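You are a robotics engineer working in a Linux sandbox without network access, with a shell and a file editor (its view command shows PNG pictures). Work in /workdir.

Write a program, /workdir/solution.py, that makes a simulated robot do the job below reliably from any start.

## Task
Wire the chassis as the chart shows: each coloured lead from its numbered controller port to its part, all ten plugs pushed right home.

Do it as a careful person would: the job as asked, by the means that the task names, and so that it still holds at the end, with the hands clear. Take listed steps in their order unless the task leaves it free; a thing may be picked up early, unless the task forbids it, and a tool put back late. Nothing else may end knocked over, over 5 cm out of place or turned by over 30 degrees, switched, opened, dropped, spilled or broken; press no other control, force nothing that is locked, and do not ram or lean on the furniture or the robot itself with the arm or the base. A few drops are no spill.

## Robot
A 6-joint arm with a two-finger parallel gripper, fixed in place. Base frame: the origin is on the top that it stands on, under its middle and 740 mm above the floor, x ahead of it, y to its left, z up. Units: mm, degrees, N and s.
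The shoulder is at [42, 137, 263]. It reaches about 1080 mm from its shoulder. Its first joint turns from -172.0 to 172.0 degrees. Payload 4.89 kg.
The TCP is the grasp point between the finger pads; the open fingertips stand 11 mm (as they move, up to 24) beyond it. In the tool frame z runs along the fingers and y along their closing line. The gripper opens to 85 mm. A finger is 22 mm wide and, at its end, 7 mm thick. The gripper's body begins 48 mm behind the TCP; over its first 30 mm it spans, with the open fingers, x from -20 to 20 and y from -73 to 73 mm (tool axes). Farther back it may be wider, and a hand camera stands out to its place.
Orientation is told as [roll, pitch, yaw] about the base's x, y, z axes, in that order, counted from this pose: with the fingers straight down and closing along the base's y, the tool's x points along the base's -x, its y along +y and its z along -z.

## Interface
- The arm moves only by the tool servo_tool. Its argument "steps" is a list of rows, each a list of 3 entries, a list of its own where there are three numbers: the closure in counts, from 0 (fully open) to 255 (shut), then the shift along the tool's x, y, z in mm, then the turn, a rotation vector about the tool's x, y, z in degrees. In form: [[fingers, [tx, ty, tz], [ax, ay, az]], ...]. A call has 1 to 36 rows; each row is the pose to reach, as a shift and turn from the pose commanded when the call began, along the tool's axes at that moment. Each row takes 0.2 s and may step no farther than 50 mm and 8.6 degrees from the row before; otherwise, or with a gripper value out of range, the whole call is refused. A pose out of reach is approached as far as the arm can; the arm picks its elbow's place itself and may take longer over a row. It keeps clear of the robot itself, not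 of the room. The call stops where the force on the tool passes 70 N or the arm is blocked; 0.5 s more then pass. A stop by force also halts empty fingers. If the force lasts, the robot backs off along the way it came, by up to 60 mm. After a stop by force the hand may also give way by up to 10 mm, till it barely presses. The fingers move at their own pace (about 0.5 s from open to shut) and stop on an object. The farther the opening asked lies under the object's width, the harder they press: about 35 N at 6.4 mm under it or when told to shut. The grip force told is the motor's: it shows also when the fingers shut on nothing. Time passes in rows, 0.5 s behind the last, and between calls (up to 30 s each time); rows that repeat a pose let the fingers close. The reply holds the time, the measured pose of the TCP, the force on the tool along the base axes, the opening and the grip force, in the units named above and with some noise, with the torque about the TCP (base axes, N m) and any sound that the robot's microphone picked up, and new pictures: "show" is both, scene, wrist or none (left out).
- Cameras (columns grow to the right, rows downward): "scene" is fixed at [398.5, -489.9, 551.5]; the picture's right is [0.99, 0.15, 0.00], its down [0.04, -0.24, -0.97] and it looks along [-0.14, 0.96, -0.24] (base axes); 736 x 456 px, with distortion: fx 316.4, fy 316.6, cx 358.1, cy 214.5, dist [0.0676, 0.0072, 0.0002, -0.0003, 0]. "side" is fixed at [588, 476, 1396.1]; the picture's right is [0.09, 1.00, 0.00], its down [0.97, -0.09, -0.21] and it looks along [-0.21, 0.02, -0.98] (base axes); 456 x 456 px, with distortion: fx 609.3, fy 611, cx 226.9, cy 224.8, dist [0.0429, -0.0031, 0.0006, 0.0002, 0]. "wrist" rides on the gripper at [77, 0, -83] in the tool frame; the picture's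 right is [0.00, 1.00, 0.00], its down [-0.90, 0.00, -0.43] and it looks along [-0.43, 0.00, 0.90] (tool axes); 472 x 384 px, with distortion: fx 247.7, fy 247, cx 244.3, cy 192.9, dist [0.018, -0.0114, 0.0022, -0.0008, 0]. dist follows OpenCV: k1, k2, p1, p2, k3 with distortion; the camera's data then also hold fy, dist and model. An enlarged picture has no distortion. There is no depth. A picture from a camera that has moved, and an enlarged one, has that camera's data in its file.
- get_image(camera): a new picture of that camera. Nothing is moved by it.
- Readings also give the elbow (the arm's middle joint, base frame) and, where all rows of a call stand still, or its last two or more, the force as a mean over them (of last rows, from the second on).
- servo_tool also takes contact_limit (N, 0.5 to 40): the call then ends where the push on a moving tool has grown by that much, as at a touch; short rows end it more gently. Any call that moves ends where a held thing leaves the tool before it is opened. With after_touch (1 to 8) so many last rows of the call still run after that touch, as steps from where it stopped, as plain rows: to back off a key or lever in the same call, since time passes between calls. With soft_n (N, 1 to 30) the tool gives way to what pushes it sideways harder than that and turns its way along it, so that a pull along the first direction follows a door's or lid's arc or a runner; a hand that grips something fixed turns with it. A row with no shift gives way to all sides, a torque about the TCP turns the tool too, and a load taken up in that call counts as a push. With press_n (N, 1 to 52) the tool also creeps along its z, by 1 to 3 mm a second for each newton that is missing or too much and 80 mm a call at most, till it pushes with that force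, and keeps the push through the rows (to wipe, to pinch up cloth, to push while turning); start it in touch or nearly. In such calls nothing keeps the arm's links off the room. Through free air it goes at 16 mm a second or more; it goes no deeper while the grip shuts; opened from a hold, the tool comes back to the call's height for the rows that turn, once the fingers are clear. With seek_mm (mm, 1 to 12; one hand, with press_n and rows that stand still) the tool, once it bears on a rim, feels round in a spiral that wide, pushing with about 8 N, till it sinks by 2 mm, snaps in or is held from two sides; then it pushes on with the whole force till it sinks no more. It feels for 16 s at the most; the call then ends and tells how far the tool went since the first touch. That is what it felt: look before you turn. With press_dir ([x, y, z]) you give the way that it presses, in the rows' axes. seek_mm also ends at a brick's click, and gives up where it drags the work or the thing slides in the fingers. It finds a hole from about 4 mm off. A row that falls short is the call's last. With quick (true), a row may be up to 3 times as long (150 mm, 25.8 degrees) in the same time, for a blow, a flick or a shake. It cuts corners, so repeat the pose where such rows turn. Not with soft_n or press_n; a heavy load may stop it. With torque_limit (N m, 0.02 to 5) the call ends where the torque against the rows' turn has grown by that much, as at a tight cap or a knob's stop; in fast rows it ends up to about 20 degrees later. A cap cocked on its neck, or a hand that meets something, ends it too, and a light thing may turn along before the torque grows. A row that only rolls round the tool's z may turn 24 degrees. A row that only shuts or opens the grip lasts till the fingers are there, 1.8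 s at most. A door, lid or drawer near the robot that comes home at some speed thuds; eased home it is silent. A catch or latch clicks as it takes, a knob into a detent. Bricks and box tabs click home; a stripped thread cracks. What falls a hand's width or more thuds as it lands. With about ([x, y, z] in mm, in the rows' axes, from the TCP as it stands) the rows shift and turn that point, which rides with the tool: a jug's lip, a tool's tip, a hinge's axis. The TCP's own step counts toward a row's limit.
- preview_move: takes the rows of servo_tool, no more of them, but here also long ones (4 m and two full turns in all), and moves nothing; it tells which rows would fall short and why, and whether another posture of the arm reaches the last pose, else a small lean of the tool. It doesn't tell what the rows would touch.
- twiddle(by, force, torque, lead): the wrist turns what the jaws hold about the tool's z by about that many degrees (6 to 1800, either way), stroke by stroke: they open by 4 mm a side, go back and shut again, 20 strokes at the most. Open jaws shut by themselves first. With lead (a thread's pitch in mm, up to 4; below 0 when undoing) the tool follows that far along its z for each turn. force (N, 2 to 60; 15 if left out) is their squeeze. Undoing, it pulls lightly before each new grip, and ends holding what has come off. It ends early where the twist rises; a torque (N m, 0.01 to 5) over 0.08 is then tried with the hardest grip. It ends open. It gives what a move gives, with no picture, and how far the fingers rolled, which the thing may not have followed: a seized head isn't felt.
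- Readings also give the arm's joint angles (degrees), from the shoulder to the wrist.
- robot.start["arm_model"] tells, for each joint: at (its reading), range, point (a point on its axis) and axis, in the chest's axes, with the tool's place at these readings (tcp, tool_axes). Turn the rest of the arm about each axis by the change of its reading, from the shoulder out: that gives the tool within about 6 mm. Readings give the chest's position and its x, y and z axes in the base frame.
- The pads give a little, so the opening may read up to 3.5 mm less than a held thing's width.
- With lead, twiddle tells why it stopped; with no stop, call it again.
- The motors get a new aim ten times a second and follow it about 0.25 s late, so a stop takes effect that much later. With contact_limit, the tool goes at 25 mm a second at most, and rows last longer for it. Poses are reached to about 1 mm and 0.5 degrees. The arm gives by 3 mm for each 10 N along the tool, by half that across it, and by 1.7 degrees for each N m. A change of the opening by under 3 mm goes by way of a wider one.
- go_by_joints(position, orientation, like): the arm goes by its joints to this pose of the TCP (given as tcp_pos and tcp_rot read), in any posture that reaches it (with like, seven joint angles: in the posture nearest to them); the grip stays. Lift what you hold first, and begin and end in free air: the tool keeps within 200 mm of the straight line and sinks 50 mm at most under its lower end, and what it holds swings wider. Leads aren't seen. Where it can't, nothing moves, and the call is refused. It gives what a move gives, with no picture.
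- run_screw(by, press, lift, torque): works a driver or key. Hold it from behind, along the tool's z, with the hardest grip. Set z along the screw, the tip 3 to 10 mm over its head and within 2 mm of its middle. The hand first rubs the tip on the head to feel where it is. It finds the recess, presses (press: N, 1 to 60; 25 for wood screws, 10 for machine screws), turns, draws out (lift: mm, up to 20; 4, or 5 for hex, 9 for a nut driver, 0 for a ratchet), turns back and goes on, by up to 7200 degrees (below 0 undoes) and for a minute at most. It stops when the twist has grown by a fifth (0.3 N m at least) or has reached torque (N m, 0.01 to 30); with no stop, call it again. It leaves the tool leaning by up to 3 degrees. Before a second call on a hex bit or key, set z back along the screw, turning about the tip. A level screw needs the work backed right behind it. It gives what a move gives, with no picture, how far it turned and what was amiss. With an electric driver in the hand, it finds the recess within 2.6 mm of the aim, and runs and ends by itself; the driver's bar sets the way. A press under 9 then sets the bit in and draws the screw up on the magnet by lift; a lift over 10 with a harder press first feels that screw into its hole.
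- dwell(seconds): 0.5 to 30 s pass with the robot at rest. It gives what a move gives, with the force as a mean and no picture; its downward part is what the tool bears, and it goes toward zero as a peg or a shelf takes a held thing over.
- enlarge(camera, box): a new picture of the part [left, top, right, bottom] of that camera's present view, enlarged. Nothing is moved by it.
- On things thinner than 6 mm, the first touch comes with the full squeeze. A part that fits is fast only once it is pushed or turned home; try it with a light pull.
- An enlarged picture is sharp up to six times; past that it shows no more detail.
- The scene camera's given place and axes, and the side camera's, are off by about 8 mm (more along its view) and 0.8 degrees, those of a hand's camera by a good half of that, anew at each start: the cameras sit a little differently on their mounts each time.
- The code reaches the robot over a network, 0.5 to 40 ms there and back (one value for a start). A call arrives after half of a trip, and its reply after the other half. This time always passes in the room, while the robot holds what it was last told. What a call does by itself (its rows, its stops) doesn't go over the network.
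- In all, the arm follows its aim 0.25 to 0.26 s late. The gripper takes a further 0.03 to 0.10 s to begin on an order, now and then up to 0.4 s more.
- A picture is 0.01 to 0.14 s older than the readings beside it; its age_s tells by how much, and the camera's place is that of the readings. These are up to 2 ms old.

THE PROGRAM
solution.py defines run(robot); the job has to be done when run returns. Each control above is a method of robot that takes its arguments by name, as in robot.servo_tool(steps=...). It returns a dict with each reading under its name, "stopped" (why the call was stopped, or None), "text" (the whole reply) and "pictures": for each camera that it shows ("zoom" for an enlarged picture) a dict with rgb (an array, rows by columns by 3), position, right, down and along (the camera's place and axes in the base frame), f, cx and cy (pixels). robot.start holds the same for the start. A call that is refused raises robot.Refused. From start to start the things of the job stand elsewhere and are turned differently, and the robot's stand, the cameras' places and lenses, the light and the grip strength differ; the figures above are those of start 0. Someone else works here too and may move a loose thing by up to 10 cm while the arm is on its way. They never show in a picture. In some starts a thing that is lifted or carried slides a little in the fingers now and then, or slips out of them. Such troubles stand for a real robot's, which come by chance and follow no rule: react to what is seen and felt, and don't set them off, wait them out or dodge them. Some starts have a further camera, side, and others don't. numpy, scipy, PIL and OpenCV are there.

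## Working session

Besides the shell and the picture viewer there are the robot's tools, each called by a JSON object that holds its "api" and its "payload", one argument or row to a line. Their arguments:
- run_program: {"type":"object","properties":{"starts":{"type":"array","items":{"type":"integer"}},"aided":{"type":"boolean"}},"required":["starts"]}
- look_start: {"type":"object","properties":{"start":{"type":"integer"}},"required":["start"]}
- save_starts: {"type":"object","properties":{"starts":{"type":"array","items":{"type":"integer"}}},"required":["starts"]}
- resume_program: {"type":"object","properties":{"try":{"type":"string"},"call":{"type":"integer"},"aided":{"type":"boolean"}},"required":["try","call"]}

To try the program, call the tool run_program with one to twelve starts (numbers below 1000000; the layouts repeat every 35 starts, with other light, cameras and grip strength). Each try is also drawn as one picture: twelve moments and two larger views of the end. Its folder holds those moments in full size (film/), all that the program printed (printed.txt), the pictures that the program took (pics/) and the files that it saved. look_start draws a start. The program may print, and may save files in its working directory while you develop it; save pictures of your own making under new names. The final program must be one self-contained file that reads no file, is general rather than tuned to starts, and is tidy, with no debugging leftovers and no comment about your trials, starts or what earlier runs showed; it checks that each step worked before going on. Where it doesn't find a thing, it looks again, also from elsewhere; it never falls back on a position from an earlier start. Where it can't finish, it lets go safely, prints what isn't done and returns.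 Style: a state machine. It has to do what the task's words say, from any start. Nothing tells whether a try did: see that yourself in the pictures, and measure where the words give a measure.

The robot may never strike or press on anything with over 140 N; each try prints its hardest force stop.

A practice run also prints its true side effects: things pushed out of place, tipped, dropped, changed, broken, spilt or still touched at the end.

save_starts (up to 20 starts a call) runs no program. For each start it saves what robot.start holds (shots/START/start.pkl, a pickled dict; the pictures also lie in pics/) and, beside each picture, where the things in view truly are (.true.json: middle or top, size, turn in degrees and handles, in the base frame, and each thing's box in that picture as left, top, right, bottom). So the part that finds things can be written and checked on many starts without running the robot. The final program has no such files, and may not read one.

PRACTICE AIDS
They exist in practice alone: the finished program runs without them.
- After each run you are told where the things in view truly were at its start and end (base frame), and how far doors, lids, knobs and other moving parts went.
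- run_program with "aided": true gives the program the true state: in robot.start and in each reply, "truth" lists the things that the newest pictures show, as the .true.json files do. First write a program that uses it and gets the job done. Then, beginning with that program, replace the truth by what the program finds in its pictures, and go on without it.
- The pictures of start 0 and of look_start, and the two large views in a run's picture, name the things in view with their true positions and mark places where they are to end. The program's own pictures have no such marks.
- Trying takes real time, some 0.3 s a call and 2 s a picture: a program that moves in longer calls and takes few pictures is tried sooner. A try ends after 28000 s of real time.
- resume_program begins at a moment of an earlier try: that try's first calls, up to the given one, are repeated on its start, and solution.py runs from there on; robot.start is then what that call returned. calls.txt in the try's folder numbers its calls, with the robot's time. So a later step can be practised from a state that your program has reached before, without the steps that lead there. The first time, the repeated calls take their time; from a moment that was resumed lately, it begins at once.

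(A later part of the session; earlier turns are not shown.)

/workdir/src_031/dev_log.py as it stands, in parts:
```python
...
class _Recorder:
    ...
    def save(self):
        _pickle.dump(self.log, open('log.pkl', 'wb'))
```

{"api": "run_program", "payload": {
  "starts": [592656,231737,234824,489660,412452,847052,88218,723190,494363,724808,319931]
}}

```text
start 592656: the program ran to its end; ended at 655 s after 344 calls; force stops 0; side effects: none; picture: runs/034_start592656/film.png
truly, at the start (base frame, mm): yellow lead middle [409.0, 715.0, 3.0]; yellow plug middle [339.0, 664.0, 7.0], turned 111.0 degrees; yellow plug middle [314.0, 730.0, 7.0], turned 111.0 degrees; black lead middle [458.0, 310.0, 5.0]; black plug middle [346.0, 300.0, 7.0], turned 65.0 degrees; black plug middle [385.0, 402.0, 7.0], turned 68.0 degrees; red lead middle [378.0, 482.0, 3.0]; red plug middle [242.0, 433.0, 7.0], turned 72.0 degrees; red plug middle [293.0, 585.0, 7.0], turned 72.0 degrees; white lead middle [435.0, 219.0, 4.0]; white plug middle [345.0, 182.0, 7.0], turned 90.0 degrees; white plug middle [351.0, 245.0, 8.0], turned 99.0 degrees; blue lead middle [477.0, 795.0, 3.0]; blue plug middle [383.0, 751.0, 7.0], turned 93.0 degrees; blue plug middle [379.0, 831.0, 7.0], turned 93.0 degrees
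truly, at the end (base frame, mm): yellow lead middle [309.0, 372.0, 34.0]; yellow plug middle [228.0, 338.0, 49.0], turned 90.0 degrees; yellow plug middle [228.0, 426.0, 49.0], turned 90.0 degrees; black lead middle [321.0, 358.0, 34.0]; black plug middle [229.0, 256.0, 48.0], turned 91.0 degrees; black plug middle [230.0, 462.0, 49.0], turned 89.0 degrees; red lead middle [315.0, 649.0, 22.0]; red plug middle [230.0, 498.0, 48.0], turned 90.0 degrees; red plug middle [230.0, 791.0, 49.0], turned 90.0 degrees; white lead middle [308.0, 586.0, 27.0]; white plug middle [228.0, 534.0, 48.0], turned 89.0 degrees; white plug middle [227.0, 641.0, 48.0], turned 90.0 degrees; blue lead middle [319.0, 640.0, 35.0]; blue plug middle [227.0, 570.0, 48.0], turned 90.0 degrees; blue plug middle [228.0, 711.0, 49.0], turned 90.0 degrees
All ten plugs are home.

start 231737: the program ran to its end; ended at 667 s after 353 calls; force stops 0; side effects: none; picture: runs/034_start231737/film.png
truly, at the start (base frame, mm): yellow lead middle [351.0, 677.0, 3.0]; yellow plug middle [268.0, 636.0, 7.0], turned 94.0 degrees; yellow plug middle [263.0, 706.0, 7.0], turned 94.0 degrees; black lead middle [379.0, 488.0, 3.0]; black plug middle [308.0, 398.0, 7.0], turned 111.0 degrees; black plug middle [262.0, 498.0, 7.0], turned 114.0 degrees; red lead middle [374.0, 501.0, 5.0]; red plug middle [255.0, 439.0, 7.0], turned 83.0 degrees; red plug middle [267.0, 598.0, 7.0], turned 79.0 degrees; white lead middle [405.0, 216.0, 3.0]; white plug middle [320.0, 175.0, 7.0], turned 94.0 degrees; white plug middle [315.0, 245.0, 7.0], turned 94.0 degrees; blue lead middle [448.0, 764.0, 3.0]; blue plug middle [344.0, 752.0, 7.0], turned 74.0 degrees; blue plug middle [366.0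, 829.0, 7.0], turned 74.0 degrees
truly, at the end (base frame, mm): yellow lead middle [309.0, 383.0, 32.0]; yellow plug middle [227.0, 338.0, 48.0], turned 90.0 degrees; yellow plug middle [226.0, 426.0, 48.0], turned 91.0 degrees; black lead middle [318.0, 359.0, 29.0]; black plug middle [229.0, 256.0, 48.0], turned 91.0 degrees; black plug middle [229.0, 462.0, 48.0], turned 90.0 degrees; red lead middle [316.0, 644.0, 27.0]; red plug middle [229.0, 498.0, 48.0], turned 90.0 degrees; red plug middle [228.0, 791.0, 49.0], turned 89.0 degrees; white lead middle [310.0, 588.0, 33.0]; white plug middle [226.0, 534.0, 49.0], turned 90.0 degrees; white plug middle [226.0, 641.0, 49.0], turned 90.0 degrees; blue lead middle [318.0, 641.0, 36.0]; blue plug middle [227.0, 570.0, 49.0], turned 90.0 degrees; blue plug middle [226.0, 711.0, 49.0], turned 90.0 degrees
All ten plugs are home.

start 234824: the program ran to its end; ended at 659 s after 348 calls; force stops 0; side effects: none; picture: runs/034_start234824/film.png
truly, at the start (base frame, mm): yellow lead middle [353.0, 736.0, 3.0]; yellow plug middle [292.0, 667.0, 7.0], turned 116.0 degrees; yellow plug middle [261.0, 730.0, 7.0], turned 116.0 degrees; black lead middle [372.0, 428.0, 3.0]; black plug middle [262.0, 391.0, 7.0], turned 81.0 degrees; black plug middle [280.0, 500.0, 7.0], turned 81.0 degrees; red lead middle [381.0, 559.0, 4.0]; red plug middle [288.0, 444.0, 7.0], turned 110.0 degrees; red plug middle [259.0, 606.0, 7.0], turned 109.0 degrees; white lead middle [356.0, 163.0, 3.0]; white plug middle [264.0, 141.0, 7.0], turned 82.0 degrees; white plug middle [273.0, 210.0, 7.0], turned 82.0 degrees; blue lead middle [388.0, 834.0, 3.0]; blue plug middle [286.0, 812.0, 7.0], turned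 80.0 degrees; blue plug middle [301.0, 891.0, 7.0], turned 80.0 degrees
truly, at the end (base frame, mm): yellow lead middle [309.0, 383.0, 34.0]; yellow plug middle [227.0, 338.0, 49.0], turned 90.0 degrees; yellow plug middle [227.0, 426.0, 49.0], turned 91.0 degrees; black lead middle [318.0, 359.0, 30.0]; black plug middle [229.0, 256.0, 49.0], turned 91.0 degrees; black plug middle [228.0, 462.0, 48.0], turned 90.0 degrees; red lead middle [316.0, 644.0, 27.0]; red plug middle [228.0, 498.0, 48.0], turned 90.0 degrees; red plug middle [228.0, 791.0, 49.0], turned 90.0 degrees; white lead middle [311.0, 588.0, 36.0]; white plug middle [226.0, 534.0, 48.0], turned 90.0 degrees; white plug middle [227.0, 641.0, 48.0], turned 89.0 degrees; blue lead middle [318.0, 640.0, 37.0]; blue plug middle [226.0, 570.0, 48.0], turned 90.0 degrees; blue plug middle [226.0, 711.0, 49.0], turned 89.0 degrees
All ten plugs are home.

start 489660: the program ran to its end; ended at 762 s after 441 calls; force stops 0; side effects: none; picture: runs/034_start489660/film.png
truly, at the start (base frame, mm): yellow lead middle [411.0, 622.0, 6.0]; yellow plug middle [321.0, 640.0, 7.0], turned 56.0 degrees; yellow plug middle [359.0, 699.0, 7.0], turned 56.0 degrees; black lead middle [408.0, 400.0, 3.0]; black plug middle [296.0, 371.0, 7.0], turned 76.0 degrees; black plug middle [322.0, 477.0, 7.0], turned 77.0 degrees; red lead middle [429.0, 530.0, 4.0]; red plug middle [336.0, 427.0, 7.0], turned 101.0 degrees; red plug middle [300.0, 583.0, 7.0], turned 103.0 degrees; white lead middle [398.0, 287.0, 3.0]; white plug middle [315.0, 243.0, 7.0], turned 96.0 degrees; white plug middle [307.0, 313.0, 7.0], turned 96.0 degrees; blue lead middle [455.0, 756.0, 3.0]; blue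 plug middle [351.0, 760.0, 7.0], turned 65.0 degrees; blue plug middle [385.0, 833.0, 7.0], turned 65.0 degrees; wiring chart middle [-19.0, 526.0, 133.0], turned 92.0 degrees
truly, at the end (base frame, mm): yellow lead middle [294.0, 346.0, 41.0]; yellow plug middle [228.0, 337.0, 48.0], turned 87.0 degrees; yellow plug middle [228.0, 425.0, 48.0], turned 88.0 degrees; black lead middle [319.0, 366.0, 31.0]; black plug middle [229.0, 256.0, 48.0], turned 91.0 degrees; black plug middle [230.0, 462.0, 49.0], turned 90.0 degrees; red lead middle [317.0, 644.0, 25.0]; red plug middle [229.0, 498.0, 48.0], turned 90.0 degrees; red plug middle [229.0, 791.0, 49.0], turned 89.0 degrees; white lead middle [311.0, 588.0, 32.0]; white plug middle [228.0, 534.0, 49.0], turned 90.0 degrees; white plug middle [227.0, 641.0, 48.0], turned 90.0 degrees; blue lead middle [319.0, 640.0, 35.0]; blue plug middle [228.0, 570.0, 49.0], turned 90.0 degrees; blue plug middle [228.0, 711.0, 49.0], turned 90.0 degrees
white plug for 4: it is not right home
All ten plugs are home.

start 412452: the program ran to its end; ended at 642 s after 345 calls; force stops 0; side effects: none; picture: runs/034_start412452/film.png
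truly, at the start (base frame, mm): yellow lead middle [450.0, 563.0, 3.0]; yellow plug middle [358.0, 573.0, 7.0], turned 61.0 degrees; yellow plug middle [392.0, 635.0, 7.0], turned 61.0 degrees; black lead middle [393.0, 341.0, 3.0]; black plug middle [305.0, 273.0, 7.0], turned 100.0 degrees; black plug middle [278.0, 380.0, 7.0], turned 95.0 degrees; red lead middle [390.0, 366.0, 4.0]; red plug middle [259.0, 321.0, 7.0], turned 73.0 degrees; red plug middle [302.0, 475.0, 7.0], turned 74.0 degrees; white lead middle [375.0, 220.0, 3.0]; white plug middle [299.0, 164.0, 7.0], turned 105.0 degrees; white plug middle [281.0, 232.0, 7.0], turned 105.0 degrees; blue lead middle [377.0, 831.0, 3.0]; blue plug middle [275.0, 813.0, 7.0], turned 78.0 degrees; blue plug middle [292.0, 891.0, 7.0], turned 78.0 degrees; wiring chart middle [-48.0, 466.0, 133.0], turned 86.0 degrees
truly, at the end (base frame, mm): yellow lead middle [311.0, 383.0, 36.0]; yellow plug middle [228.0, 338.0, 49.0], turned 90.0 degrees; yellow plug middle [228.0, 426.0, 49.0], turned 90.0 degrees; black lead middle [319.0, 359.0, 31.0]; black plug middle [229.0, 256.0, 48.0], turned 90.0 degrees; black plug middle [230.0, 462.0, 49.0], turned 91.0 degrees; red lead middle [315.0, 644.0, 22.0]; red plug middle [229.0, 498.0, 49.0], turned 90.0 degrees; red plug middle [229.0, 791.0, 48.0], turned 90.0 degrees; white lead middle [313.0, 588.0, 39.0]; white plug middle [228.0, 534.0, 49.0], turned 90.0 degrees; white plug middle [227.0, 641.0, 48.0], turned 90.0 degrees; blue lead middle [319.0, 641.0, 34.0]; blue plug middle [228.0, 570.0, 48.0], turned 91.0 degrees; blue plug middle [228.0, 711.0, 49.0], turned 89.0 degrees
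All ten plugs are home.

start 847052: the program ran to its end; ended at 643 s after 342 calls; force stops 0; side effects: none; picture: runs/034_start847052/film.png
truly, at the start (base frame, mm): yellow lead middle [345.0, 730.0, 3.0]; yellow plug middle [290.0, 657.0, 7.0], turned 121.0 degrees; yellow plug middle [254.0, 716.0, 7.0], turned 121.0 degrees; black lead middle [350.0, 347.0, 4.0]; black plug middle [256.0, 283.0, 7.0], turned 97.0 degrees; black plug middle [243.0, 392.0, 7.0], turned 97.0 degrees; red lead middle [388.0, 540.0, 3.0]; red plug middle [301.0, 431.0, 7.0], turned 106.0 degrees; red plug middle [256.0, 585.0, 7.0], turned 106.0 degrees; white lead middle [435.0, 287.0, 3.0]; white plug middle [359.0, 230.0, 7.0], turned 105.0 degrees; white plug middle [341.0, 298.0, 7.0], turned 105.0 degrees; blue lead middle [381.0, 823.0, 3.0]; blue plug middle [283.0, 787.0, 7.0], turned 88.0 degrees; blue plug middle [286.0, 867.0, 7.0], turned 88.0 degrees; wiring chart middle [-33.0, 529.0, 133.0], turned 93.0 degrees
truly, at the end (base frame, mm): yellow lead middle [310.0, 382.0, 32.0]; yellow plug middle [228.0, 338.0, 48.0], turned 90.0 degrees; yellow plug middle [227.0, 426.0, 48.0], turned 90.0 degrees; black lead middle [319.0, 357.0, 35.0]; black plug middle [230.0, 256.0, 49.0], turned 91.0 degrees; black plug middle [230.0, 462.0, 49.0], turned 90.0 degrees; red lead middle [316.0, 642.0, 23.0]; red plug middle [229.0, 498.0, 48.0], turned 91.0 degrees; red plug middle [229.0, 791.0, 49.0], turned 90.0 degrees; white lead middle [311.0, 587.0, 35.0]; white plug middle [228.0, 534.0, 49.0], turned 89.0 degrees; white plug middle [228.0, 641.0, 49.0], turned 90.0 degrees; blue lead middle [319.0, 640.0, 37.0]; blue plug middle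 [228.0, 570.0, 49.0], turned 90.0 degrees; blue plug middle [227.0, 711.0, 49.0], turned 90.0 degrees
All ten plugs are home.

start 88218: the program ran to its end; ended at 657 s after 357 calls; force stops 0; side effects: none; picture: runs/034_start88218/film.png
truly, at the start (base frame, mm): yellow lead middle [441.0, 612.0, 3.0]; yellow plug middle [360.0, 569.0, 7.0], turned 96.0 degrees; yellow plug middle [352.0, 638.0, 7.0], turned 96.0 degrees; black lead middle [454.0, 389.0, 5.0]; black plug middle [350.0, 342.0, 7.0], turned 85.0 degrees; black plug middle [356.0, 452.0, 7.0], turned 86.0 degrees; red lead middle [399.0, 390.0, 3.0]; red plug middle [263.0, 362.0, 7.0], turned 67.0 degrees; red plug middle [327.0, 509.0, 7.0], turned 67.0 degrees; white lead middle [352.0, 205.0, 3.0]; white plug middle [268.0, 162.0, 7.0], turned 95.0 degrees; white plug middle [262.0, 232.0, 7.0], turned 95.0 degrees; blue lead middle [384.0, 858.0, 3.0]; blue plug middle [330.0, 769.0, 7.0], turned 126.0 degrees; blue plug middle [283.0, 834.0, 7.0], turned 126.0 degrees
truly, at the end (base frame, mm): yellow lead middle [310.0, 382.0, 35.0]; yellow plug middle [228.0, 338.0, 49.0], turned 90.0 degrees; yellow plug middle [228.0, 426.0, 49.0], turned 90.0 degrees; black lead middle [319.0, 361.0, 30.0]; black plug middle [229.0, 256.0, 48.0], turned 91.0 degrees; black plug middle [229.0, 462.0, 49.0], turned 90.0 degrees; red lead middle [318.0, 643.0, 28.0]; red plug middle [229.0, 498.0, 48.0], turned 90.0 degrees; red plug middle [229.0, 791.0, 49.0], turned 90.0 degrees; white lead middle [311.0, 587.0, 34.0]; white plug middle [228.0, 534.0, 49.0], turned 90.0 degrees; white plug middle [228.0, 641.0, 49.0], turned 90.0 degrees; blue lead middle [316.0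, 641.0, 26.0]; blue plug middle [227.0, 570.0, 48.0], turned 91.0 degrees; blue plug middle [227.0, 711.0, 48.0], turned 90.0 degrees
All ten plugs are home.

start 723190: the program ran to its end; ended at 698 s after 407 calls; force stops 0; side effects: none; picture: runs/034_start723190/film.png
truly, at the start (base frame, mm): yellow lead middle [428.0, 713.0, 3.0]; yellow plug middle [377.0, 637.0, 7.0], turned 124.0 degrees; yellow plug middle [338.0, 694.0, 7.0], turned 124.0 degrees; black lead middle [441.0, 412.0, 4.0]; black plug middle [327.0, 392.0, 7.0], turned 72.0 degrees; black plug middle [361.0, 496.0, 7.0], turned 71.0 degrees; red lead middle [404.0, 536.0, 3.0]; red plug middle [297.0, 448.0, 7.0], turned 94.0 degrees; red plug middle [285.0, 608.0, 7.0], turned 94.0 degrees; white lead middle [398.0, 166.0, 3.0]; white plug middle [307.0, 143.0, 7.0], turned 82.0 degrees; white plug middle [316.0, 212.0, 7.0], turned 82.0 degrees; blue lead middle [374.0, 857.0, 3.0]; blue plug middle [319.0, 770.0, 7.0], turned 125.0 degrees; blue plug middle [273.0, 835.0, 7.0], turned 125.0 degrees
truly, at the end (base frame, mm): yellow lead middle [310.0, 382.0, 35.0]; yellow plug middle [227.0, 338.0, 48.0], turned 90.0 degrees; yellow plug middle [228.0, 426.0, 49.0], turned 90.0 degrees; black lead middle [319.0, 359.0, 31.0]; black plug middle [229.0, 256.0, 48.0], turned 91.0 degrees; black plug middle [229.0, 462.0, 48.0], turned 89.0 degrees; red lead middle [316.0, 643.0, 22.0]; red plug middle [229.0, 498.0, 48.0], turned 91.0 degrees; red plug middle [229.0, 791.0, 49.0], turned 91.0 degrees; white lead middle [312.0, 587.0, 36.0]; white plug middle [228.0, 534.0, 49.0], turned 89.0 degrees; white plug middle [228.0, 641.0, 48.0], turned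 90.0 degrees; blue lead middle [319.0, 640.0, 36.0]; blue plug middle [227.0, 570.0, 48.0], turned 90.0 degrees; blue plug middle [227.0, 711.0, 48.0], turned 90.0 degrees
red plug for POWER: it is not right home
All ten plugs are home.

start 494363: the program ran to its end; ended at 630 s after 350 calls; force stops 0; side effects: none; picture: runs/034_start494363/film.png
truly, at the start (base frame, mm): yellow lead middle [409.0, 700.0, 3.0]; yellow plug middle [324.0, 665.0, 7.0], turned 90.0 degrees; yellow plug middle [323.0, 735.0, 7.0], turned 90.0 degrees; black lead middle [412.0, 417.0, 4.0]; black plug middle [312.0, 359.0, 7.0], turned 90.0 degrees; black plug middle [308.0, 470.0, 7.0], turned 92.0 degrees; red lead middle [378.0, 529.0, 3.0]; red plug middle [281.0, 431.0, 7.0], turned 98.0 degrees; red plug middle [252.0, 589.0, 7.0], turned 100.0 degrees; white lead middle [399.0, 179.0, 3.0]; white plug middle [319.0, 128.0, 7.0], turned 101.0 degrees; white plug middle [306.0, 197.0, 7.0], turned 101.0 degrees; blue lead middle [389.0, 804.0, 3.0]; blue plug middle [289.0, 775.0, 7.0], turned 83.0 degrees; blue plug middle [298.0, 855.0, 7.0], turned 83.0 degrees; wiring chart middle [-74.0, 615.0, 133.0], turned 89.0 degrees
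truly, at the end (base frame, mm): yellow lead middle [310.0, 382.0, 34.0]; yellow plug middle [228.0, 338.0, 48.0], turned 90.0 degrees; yellow plug middle [228.0, 426.0, 49.0], turned 90.0 degrees; black lead middle [319.0, 359.0, 31.0]; black plug middle [230.0, 256.0, 49.0], turned 91.0 degrees; black plug middle [229.0, 462.0, 49.0], turned 90.0 degrees; red lead middle [315.0, 640.0, 23.0]; red plug middle [230.0, 498.0, 48.0], turned 90.0 degrees; red plug middle [229.0, 791.0, 49.0], turned 90.0 degrees; white lead middle [312.0, 587.0, 37.0]; white plug middle [228.0, 534.0, 48.0], turned 90.0 degrees; white plug middle [228.0, 641.0, 48.0], turned 89.0 degrees; blue lead middle [320.0, 641.0, 37.0]; blue plug middle [228.0, 570.0, 49.0], turned 91.0 degrees; blue plug middle [228.0, 711.0, 49.0], turned 90.0 degrees
All ten plugs are home.

start 724808: the program ran to its end; ended at 724 s after 410 calls; force stops 0; side effects: none; picture: runs/034_start724808/film.png
truly, at the start (base frame, mm): yellow lead middle [417.0, 626.0, 3.0]; yellow plug middle [328.0, 648.0, 7.0], turned 54.0 degrees; yellow plug middle [369.0, 705.0, 7.0], turned 54.0 degrees; black lead middle [359.0, 280.0, 4.0]; black plug middle [257.0, 223.0, 7.0], turned 92.0 degrees; black plug middle [258.0, 329.0, 8.0], turned 95.0 degrees; red lead middle [392.0, 410.0, 5.0]; red plug middle [261.0, 376.0, 7.0], turned 70.0 degrees; red plug middle [312.0, 524.0, 7.0], turned 70.0 degrees; white lead middle [409.0, 185.0, 4.0]; white plug middle [316.0, 169.0, 7.0], turned 78.0 degrees; white plug middle [331.0, 237.0, 7.0], turned 77.0 degrees; blue lead middle [369.0, 759.0, 3.0]; blue plug middle [260.0, 742.0, 7.0], turned 68.0 degrees; blue plug middle [290.0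, 816.0, 7.0], turned 68.0 degrees; wiring chart middle [-43.0, 581.0, 133.0], turned 86.0 degrees
truly, at the end (base frame, mm): yellow lead middle [310.0, 383.0, 34.0]; yellow plug middle [227.0, 338.0, 48.0], turned 90.0 degrees; yellow plug middle [228.0, 426.0, 49.0], turned 90.0 degrees; black lead middle [305.0, 385.0, 31.0]; black plug middle [230.0, 257.0, 48.0], turned 92.0 degrees; black plug middle [229.0, 462.0, 49.0], turned 91.0 degrees; red lead middle [304.0, 619.0, 41.0]; red plug middle [230.0, 497.0, 48.0], turned 89.0 degrees; red plug middle [230.0, 790.0, 49.0], turned 88.0 degrees; white lead middle [311.0, 587.0, 33.0]; white plug middle [228.0, 534.0, 49.0], turned 90.0 degrees; white plug middle [227.0, 641.0, 48.0], turned 89.0 degrees; blue lead middle [317.0, 651.0, 32.0]; blue plug middle [228.0, 570.0, 48.0], turned 91.0 degrees; blue plug middle [227.0, 711.0, 49.0], turned 90.0 degrees
All ten plugs are home.

start 319931: the program ran to its end; ended at 731 s after 382 calls; force stops 0; side effects: none; picture: runs/034_start319931/film.png
truly, at the start (base frame, mm): yellow lead middle [387.0, 687.0, 3.0]; yellow plug middle [300.0, 655.0, 7.0], turned 88.0 degrees; yellow plug middle [303.0, 725.0, 7.0], turned 88.0 degrees; black lead middle [438.0, 432.0, 5.0]; black plug middle [344.0, 372.0, 7.0], turned 94.0 degrees; black plug middle [328.0, 471.0, 7.0], turned 96.0 degrees; red lead middle [379.0, 427.0, 3.0]; red plug middle [268.0, 343.0, 7.0], turned 94.0 degrees; red plug middle [262.0, 502.0, 7.0], turned 91.0 degrees; white lead middle [420.0, 172.0, 3.0]; white plug middle [326.0, 181.0, 7.0], turned 63.0 degrees; white plug middle [358.0, 244.0, 7.0], turned 63.0 degrees; blue lead middle [471.0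, 769.0, 3.0]; blue plug middle [367.0, 767.0, 7.0], turned 68.0 degrees; blue plug middle [396.0, 842.0, 7.0], turned 68.0 degrees
truly, at the end (base frame, mm): yellow lead middle [308.0, 383.0, 30.0]; yellow plug middle [227.0, 338.0, 48.0], turned 91.0 degrees; yellow plug middle [227.0, 426.0, 47.0], turned 90.0 degrees; black lead middle [318.0, 361.0, 30.0]; black plug middle [228.0, 256.0, 48.0], turned 90.0 degrees; black plug middle [229.0, 462.0, 49.0], turned 90.0 degrees; red lead middle [313.0, 641.0, 22.0]; red plug middle [228.0, 498.0, 48.0], turned 89.0 degrees; red plug middle [228.0, 791.0, 49.0], turned 90.0 degrees; white lead middle [309.0, 587.0, 31.0]; white plug middle [227.0, 534.0, 48.0], turned 89.0 degrees; white plug middle [226.0, 641.0, 48.0], turned 90.0 degrees; blue lead middle [316.0, 640.0, 31.0]; blue plug middle [227.0, 570.0, 49.0], turned 90.0 degrees; blue plug middle [227.0, 711.0, 49.0], turned 90.0 degrees
All ten plugs are home.
```

```bash
cd /workdir; python3 - <<'E'
import glob
from PIL import Image, ImageDraw
W,H=300,240
sheet=Image.new('RGB',(6*W,4*H))
for j,r in enumerate(['runs/034_start489660','runs/034_start724808']):
    f=Image.open(r+'/film.png').convert('RGB').crop((714,600,1206,1000)).resize((W,H))
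    zs=sorted(glob.glob(r+'/pics/*_zoom.png'))[-10:]
    ims=[f]+[Image.open(z).convert('RGB').resize((W,H),Image.LANCZOS) for z in zs]
    for i,im in enumerate(ims):
        ImageDraw.Draw(im).text((3,3),r[9:]+(' '+zs[i-1].split('/')[-1] if i else ''),fill=(255,0,255))
        sheet.paste(im,((i%6)*W,(2*j+i//6)*H))
sheet.save('/tmp/ends.png')
runs=sorted(glob.glob('runs/034_*'))
W,H=300,245
sheet=Image.new('RGB',(6*W,2*H))
for i,r in enumerate(runs):
    z=sorted(glob.glob(r+'/pics/*_zoom.png'))[0]
    sheet.paste(Image.open(z).convert('RGB').rotate(180).resize((W,H),Image.LANCZOS),((i%6)*W,(i//6)*H))
sheet.save('/tmp/charts2.png')
E
grep -nE 'print\(|setback|Setback|slip' solution.py | cut -c1-160; md5sum solution.py
```

```text
1430:        print(f"{self.wiring[self.socket]} plug for {self.socket}: {why}")
1461:        print("The chassis was not found.")
1476:        print("The chart could not be read.")
1638:            self.set_back("it slipped out of the fingers")
1740:                print(f"The step {state.__name__} broke off: {fault}")
1746:        print("Not done: the plugs of " + ", ".join(missing) if missing else "All ten plugs are home.")
e9bfcbf0d251b664f079239c54f64959  solution.py
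```

View /tmp/ends.png

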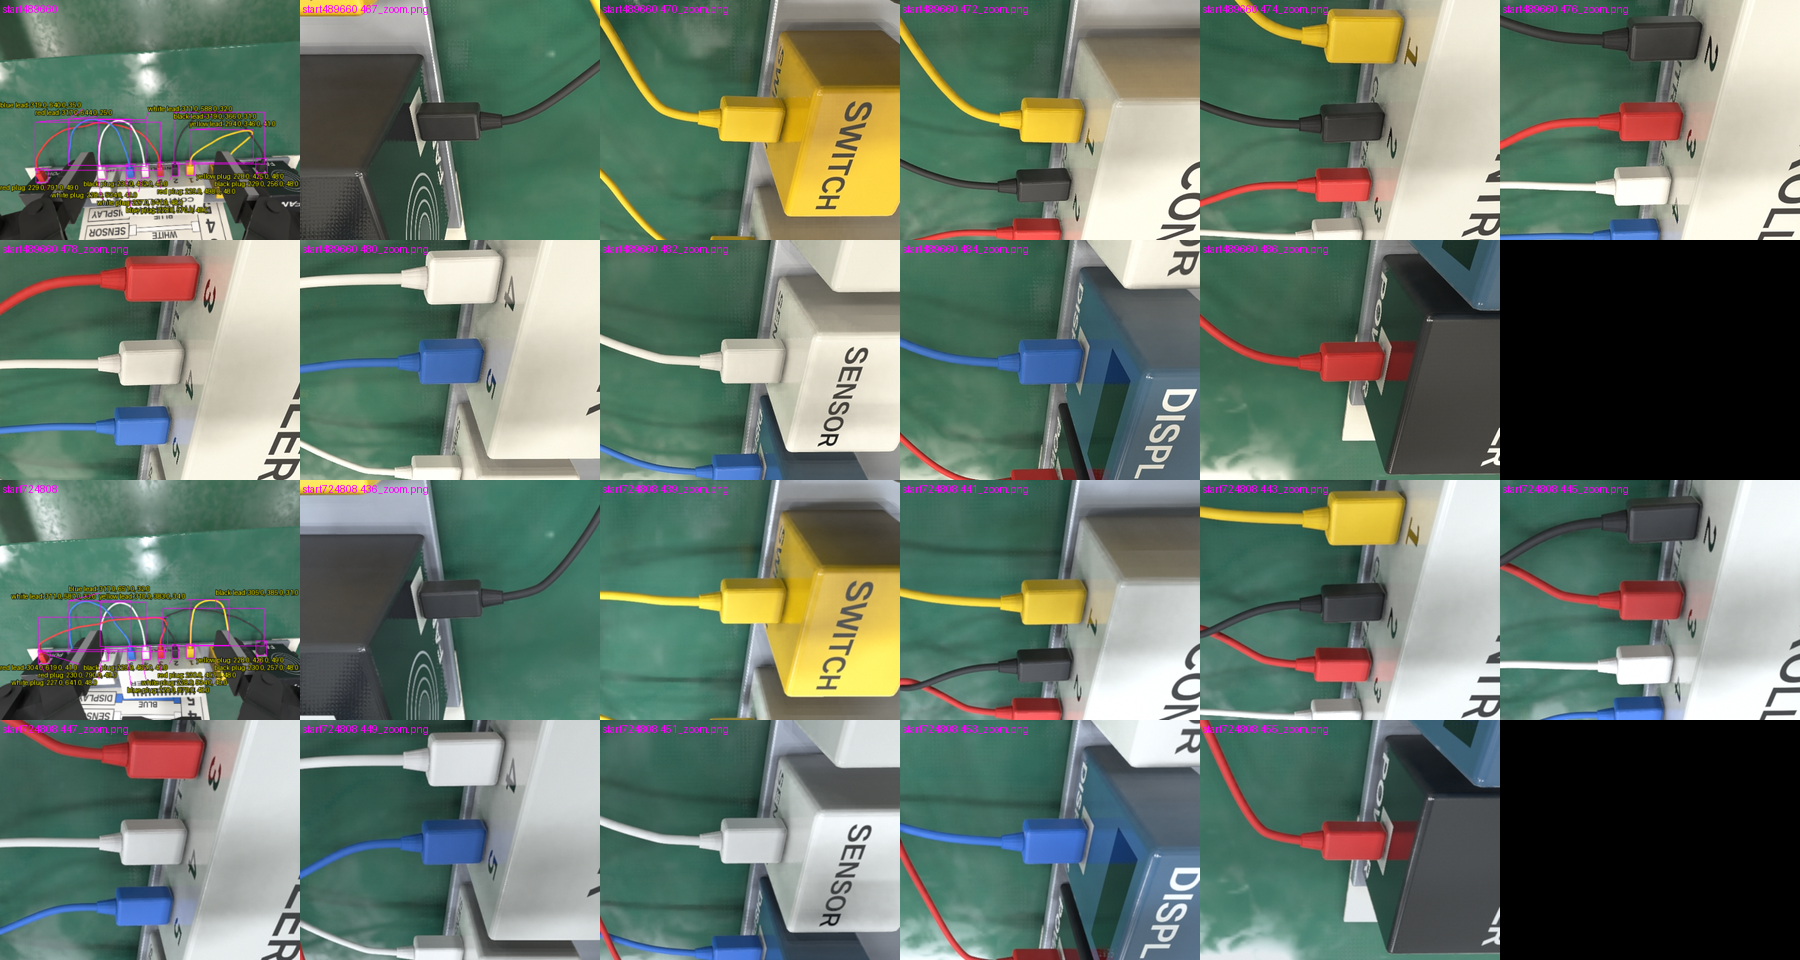

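View /tmp/charts2.png

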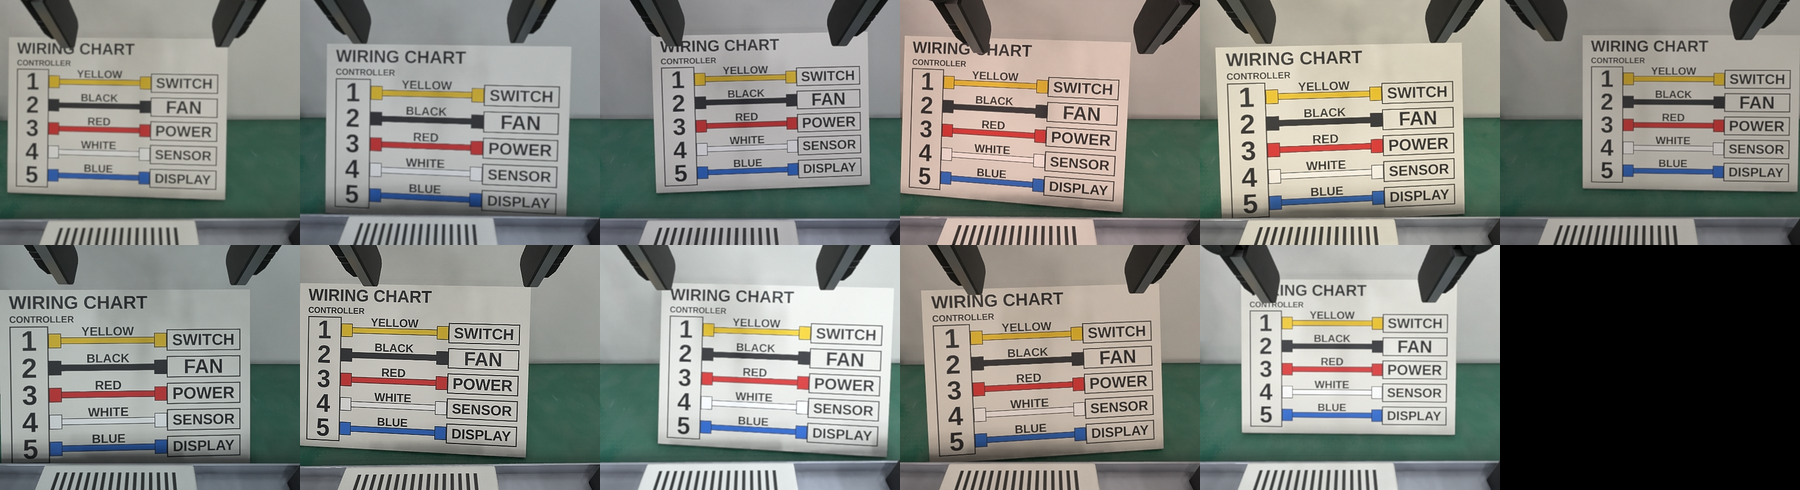

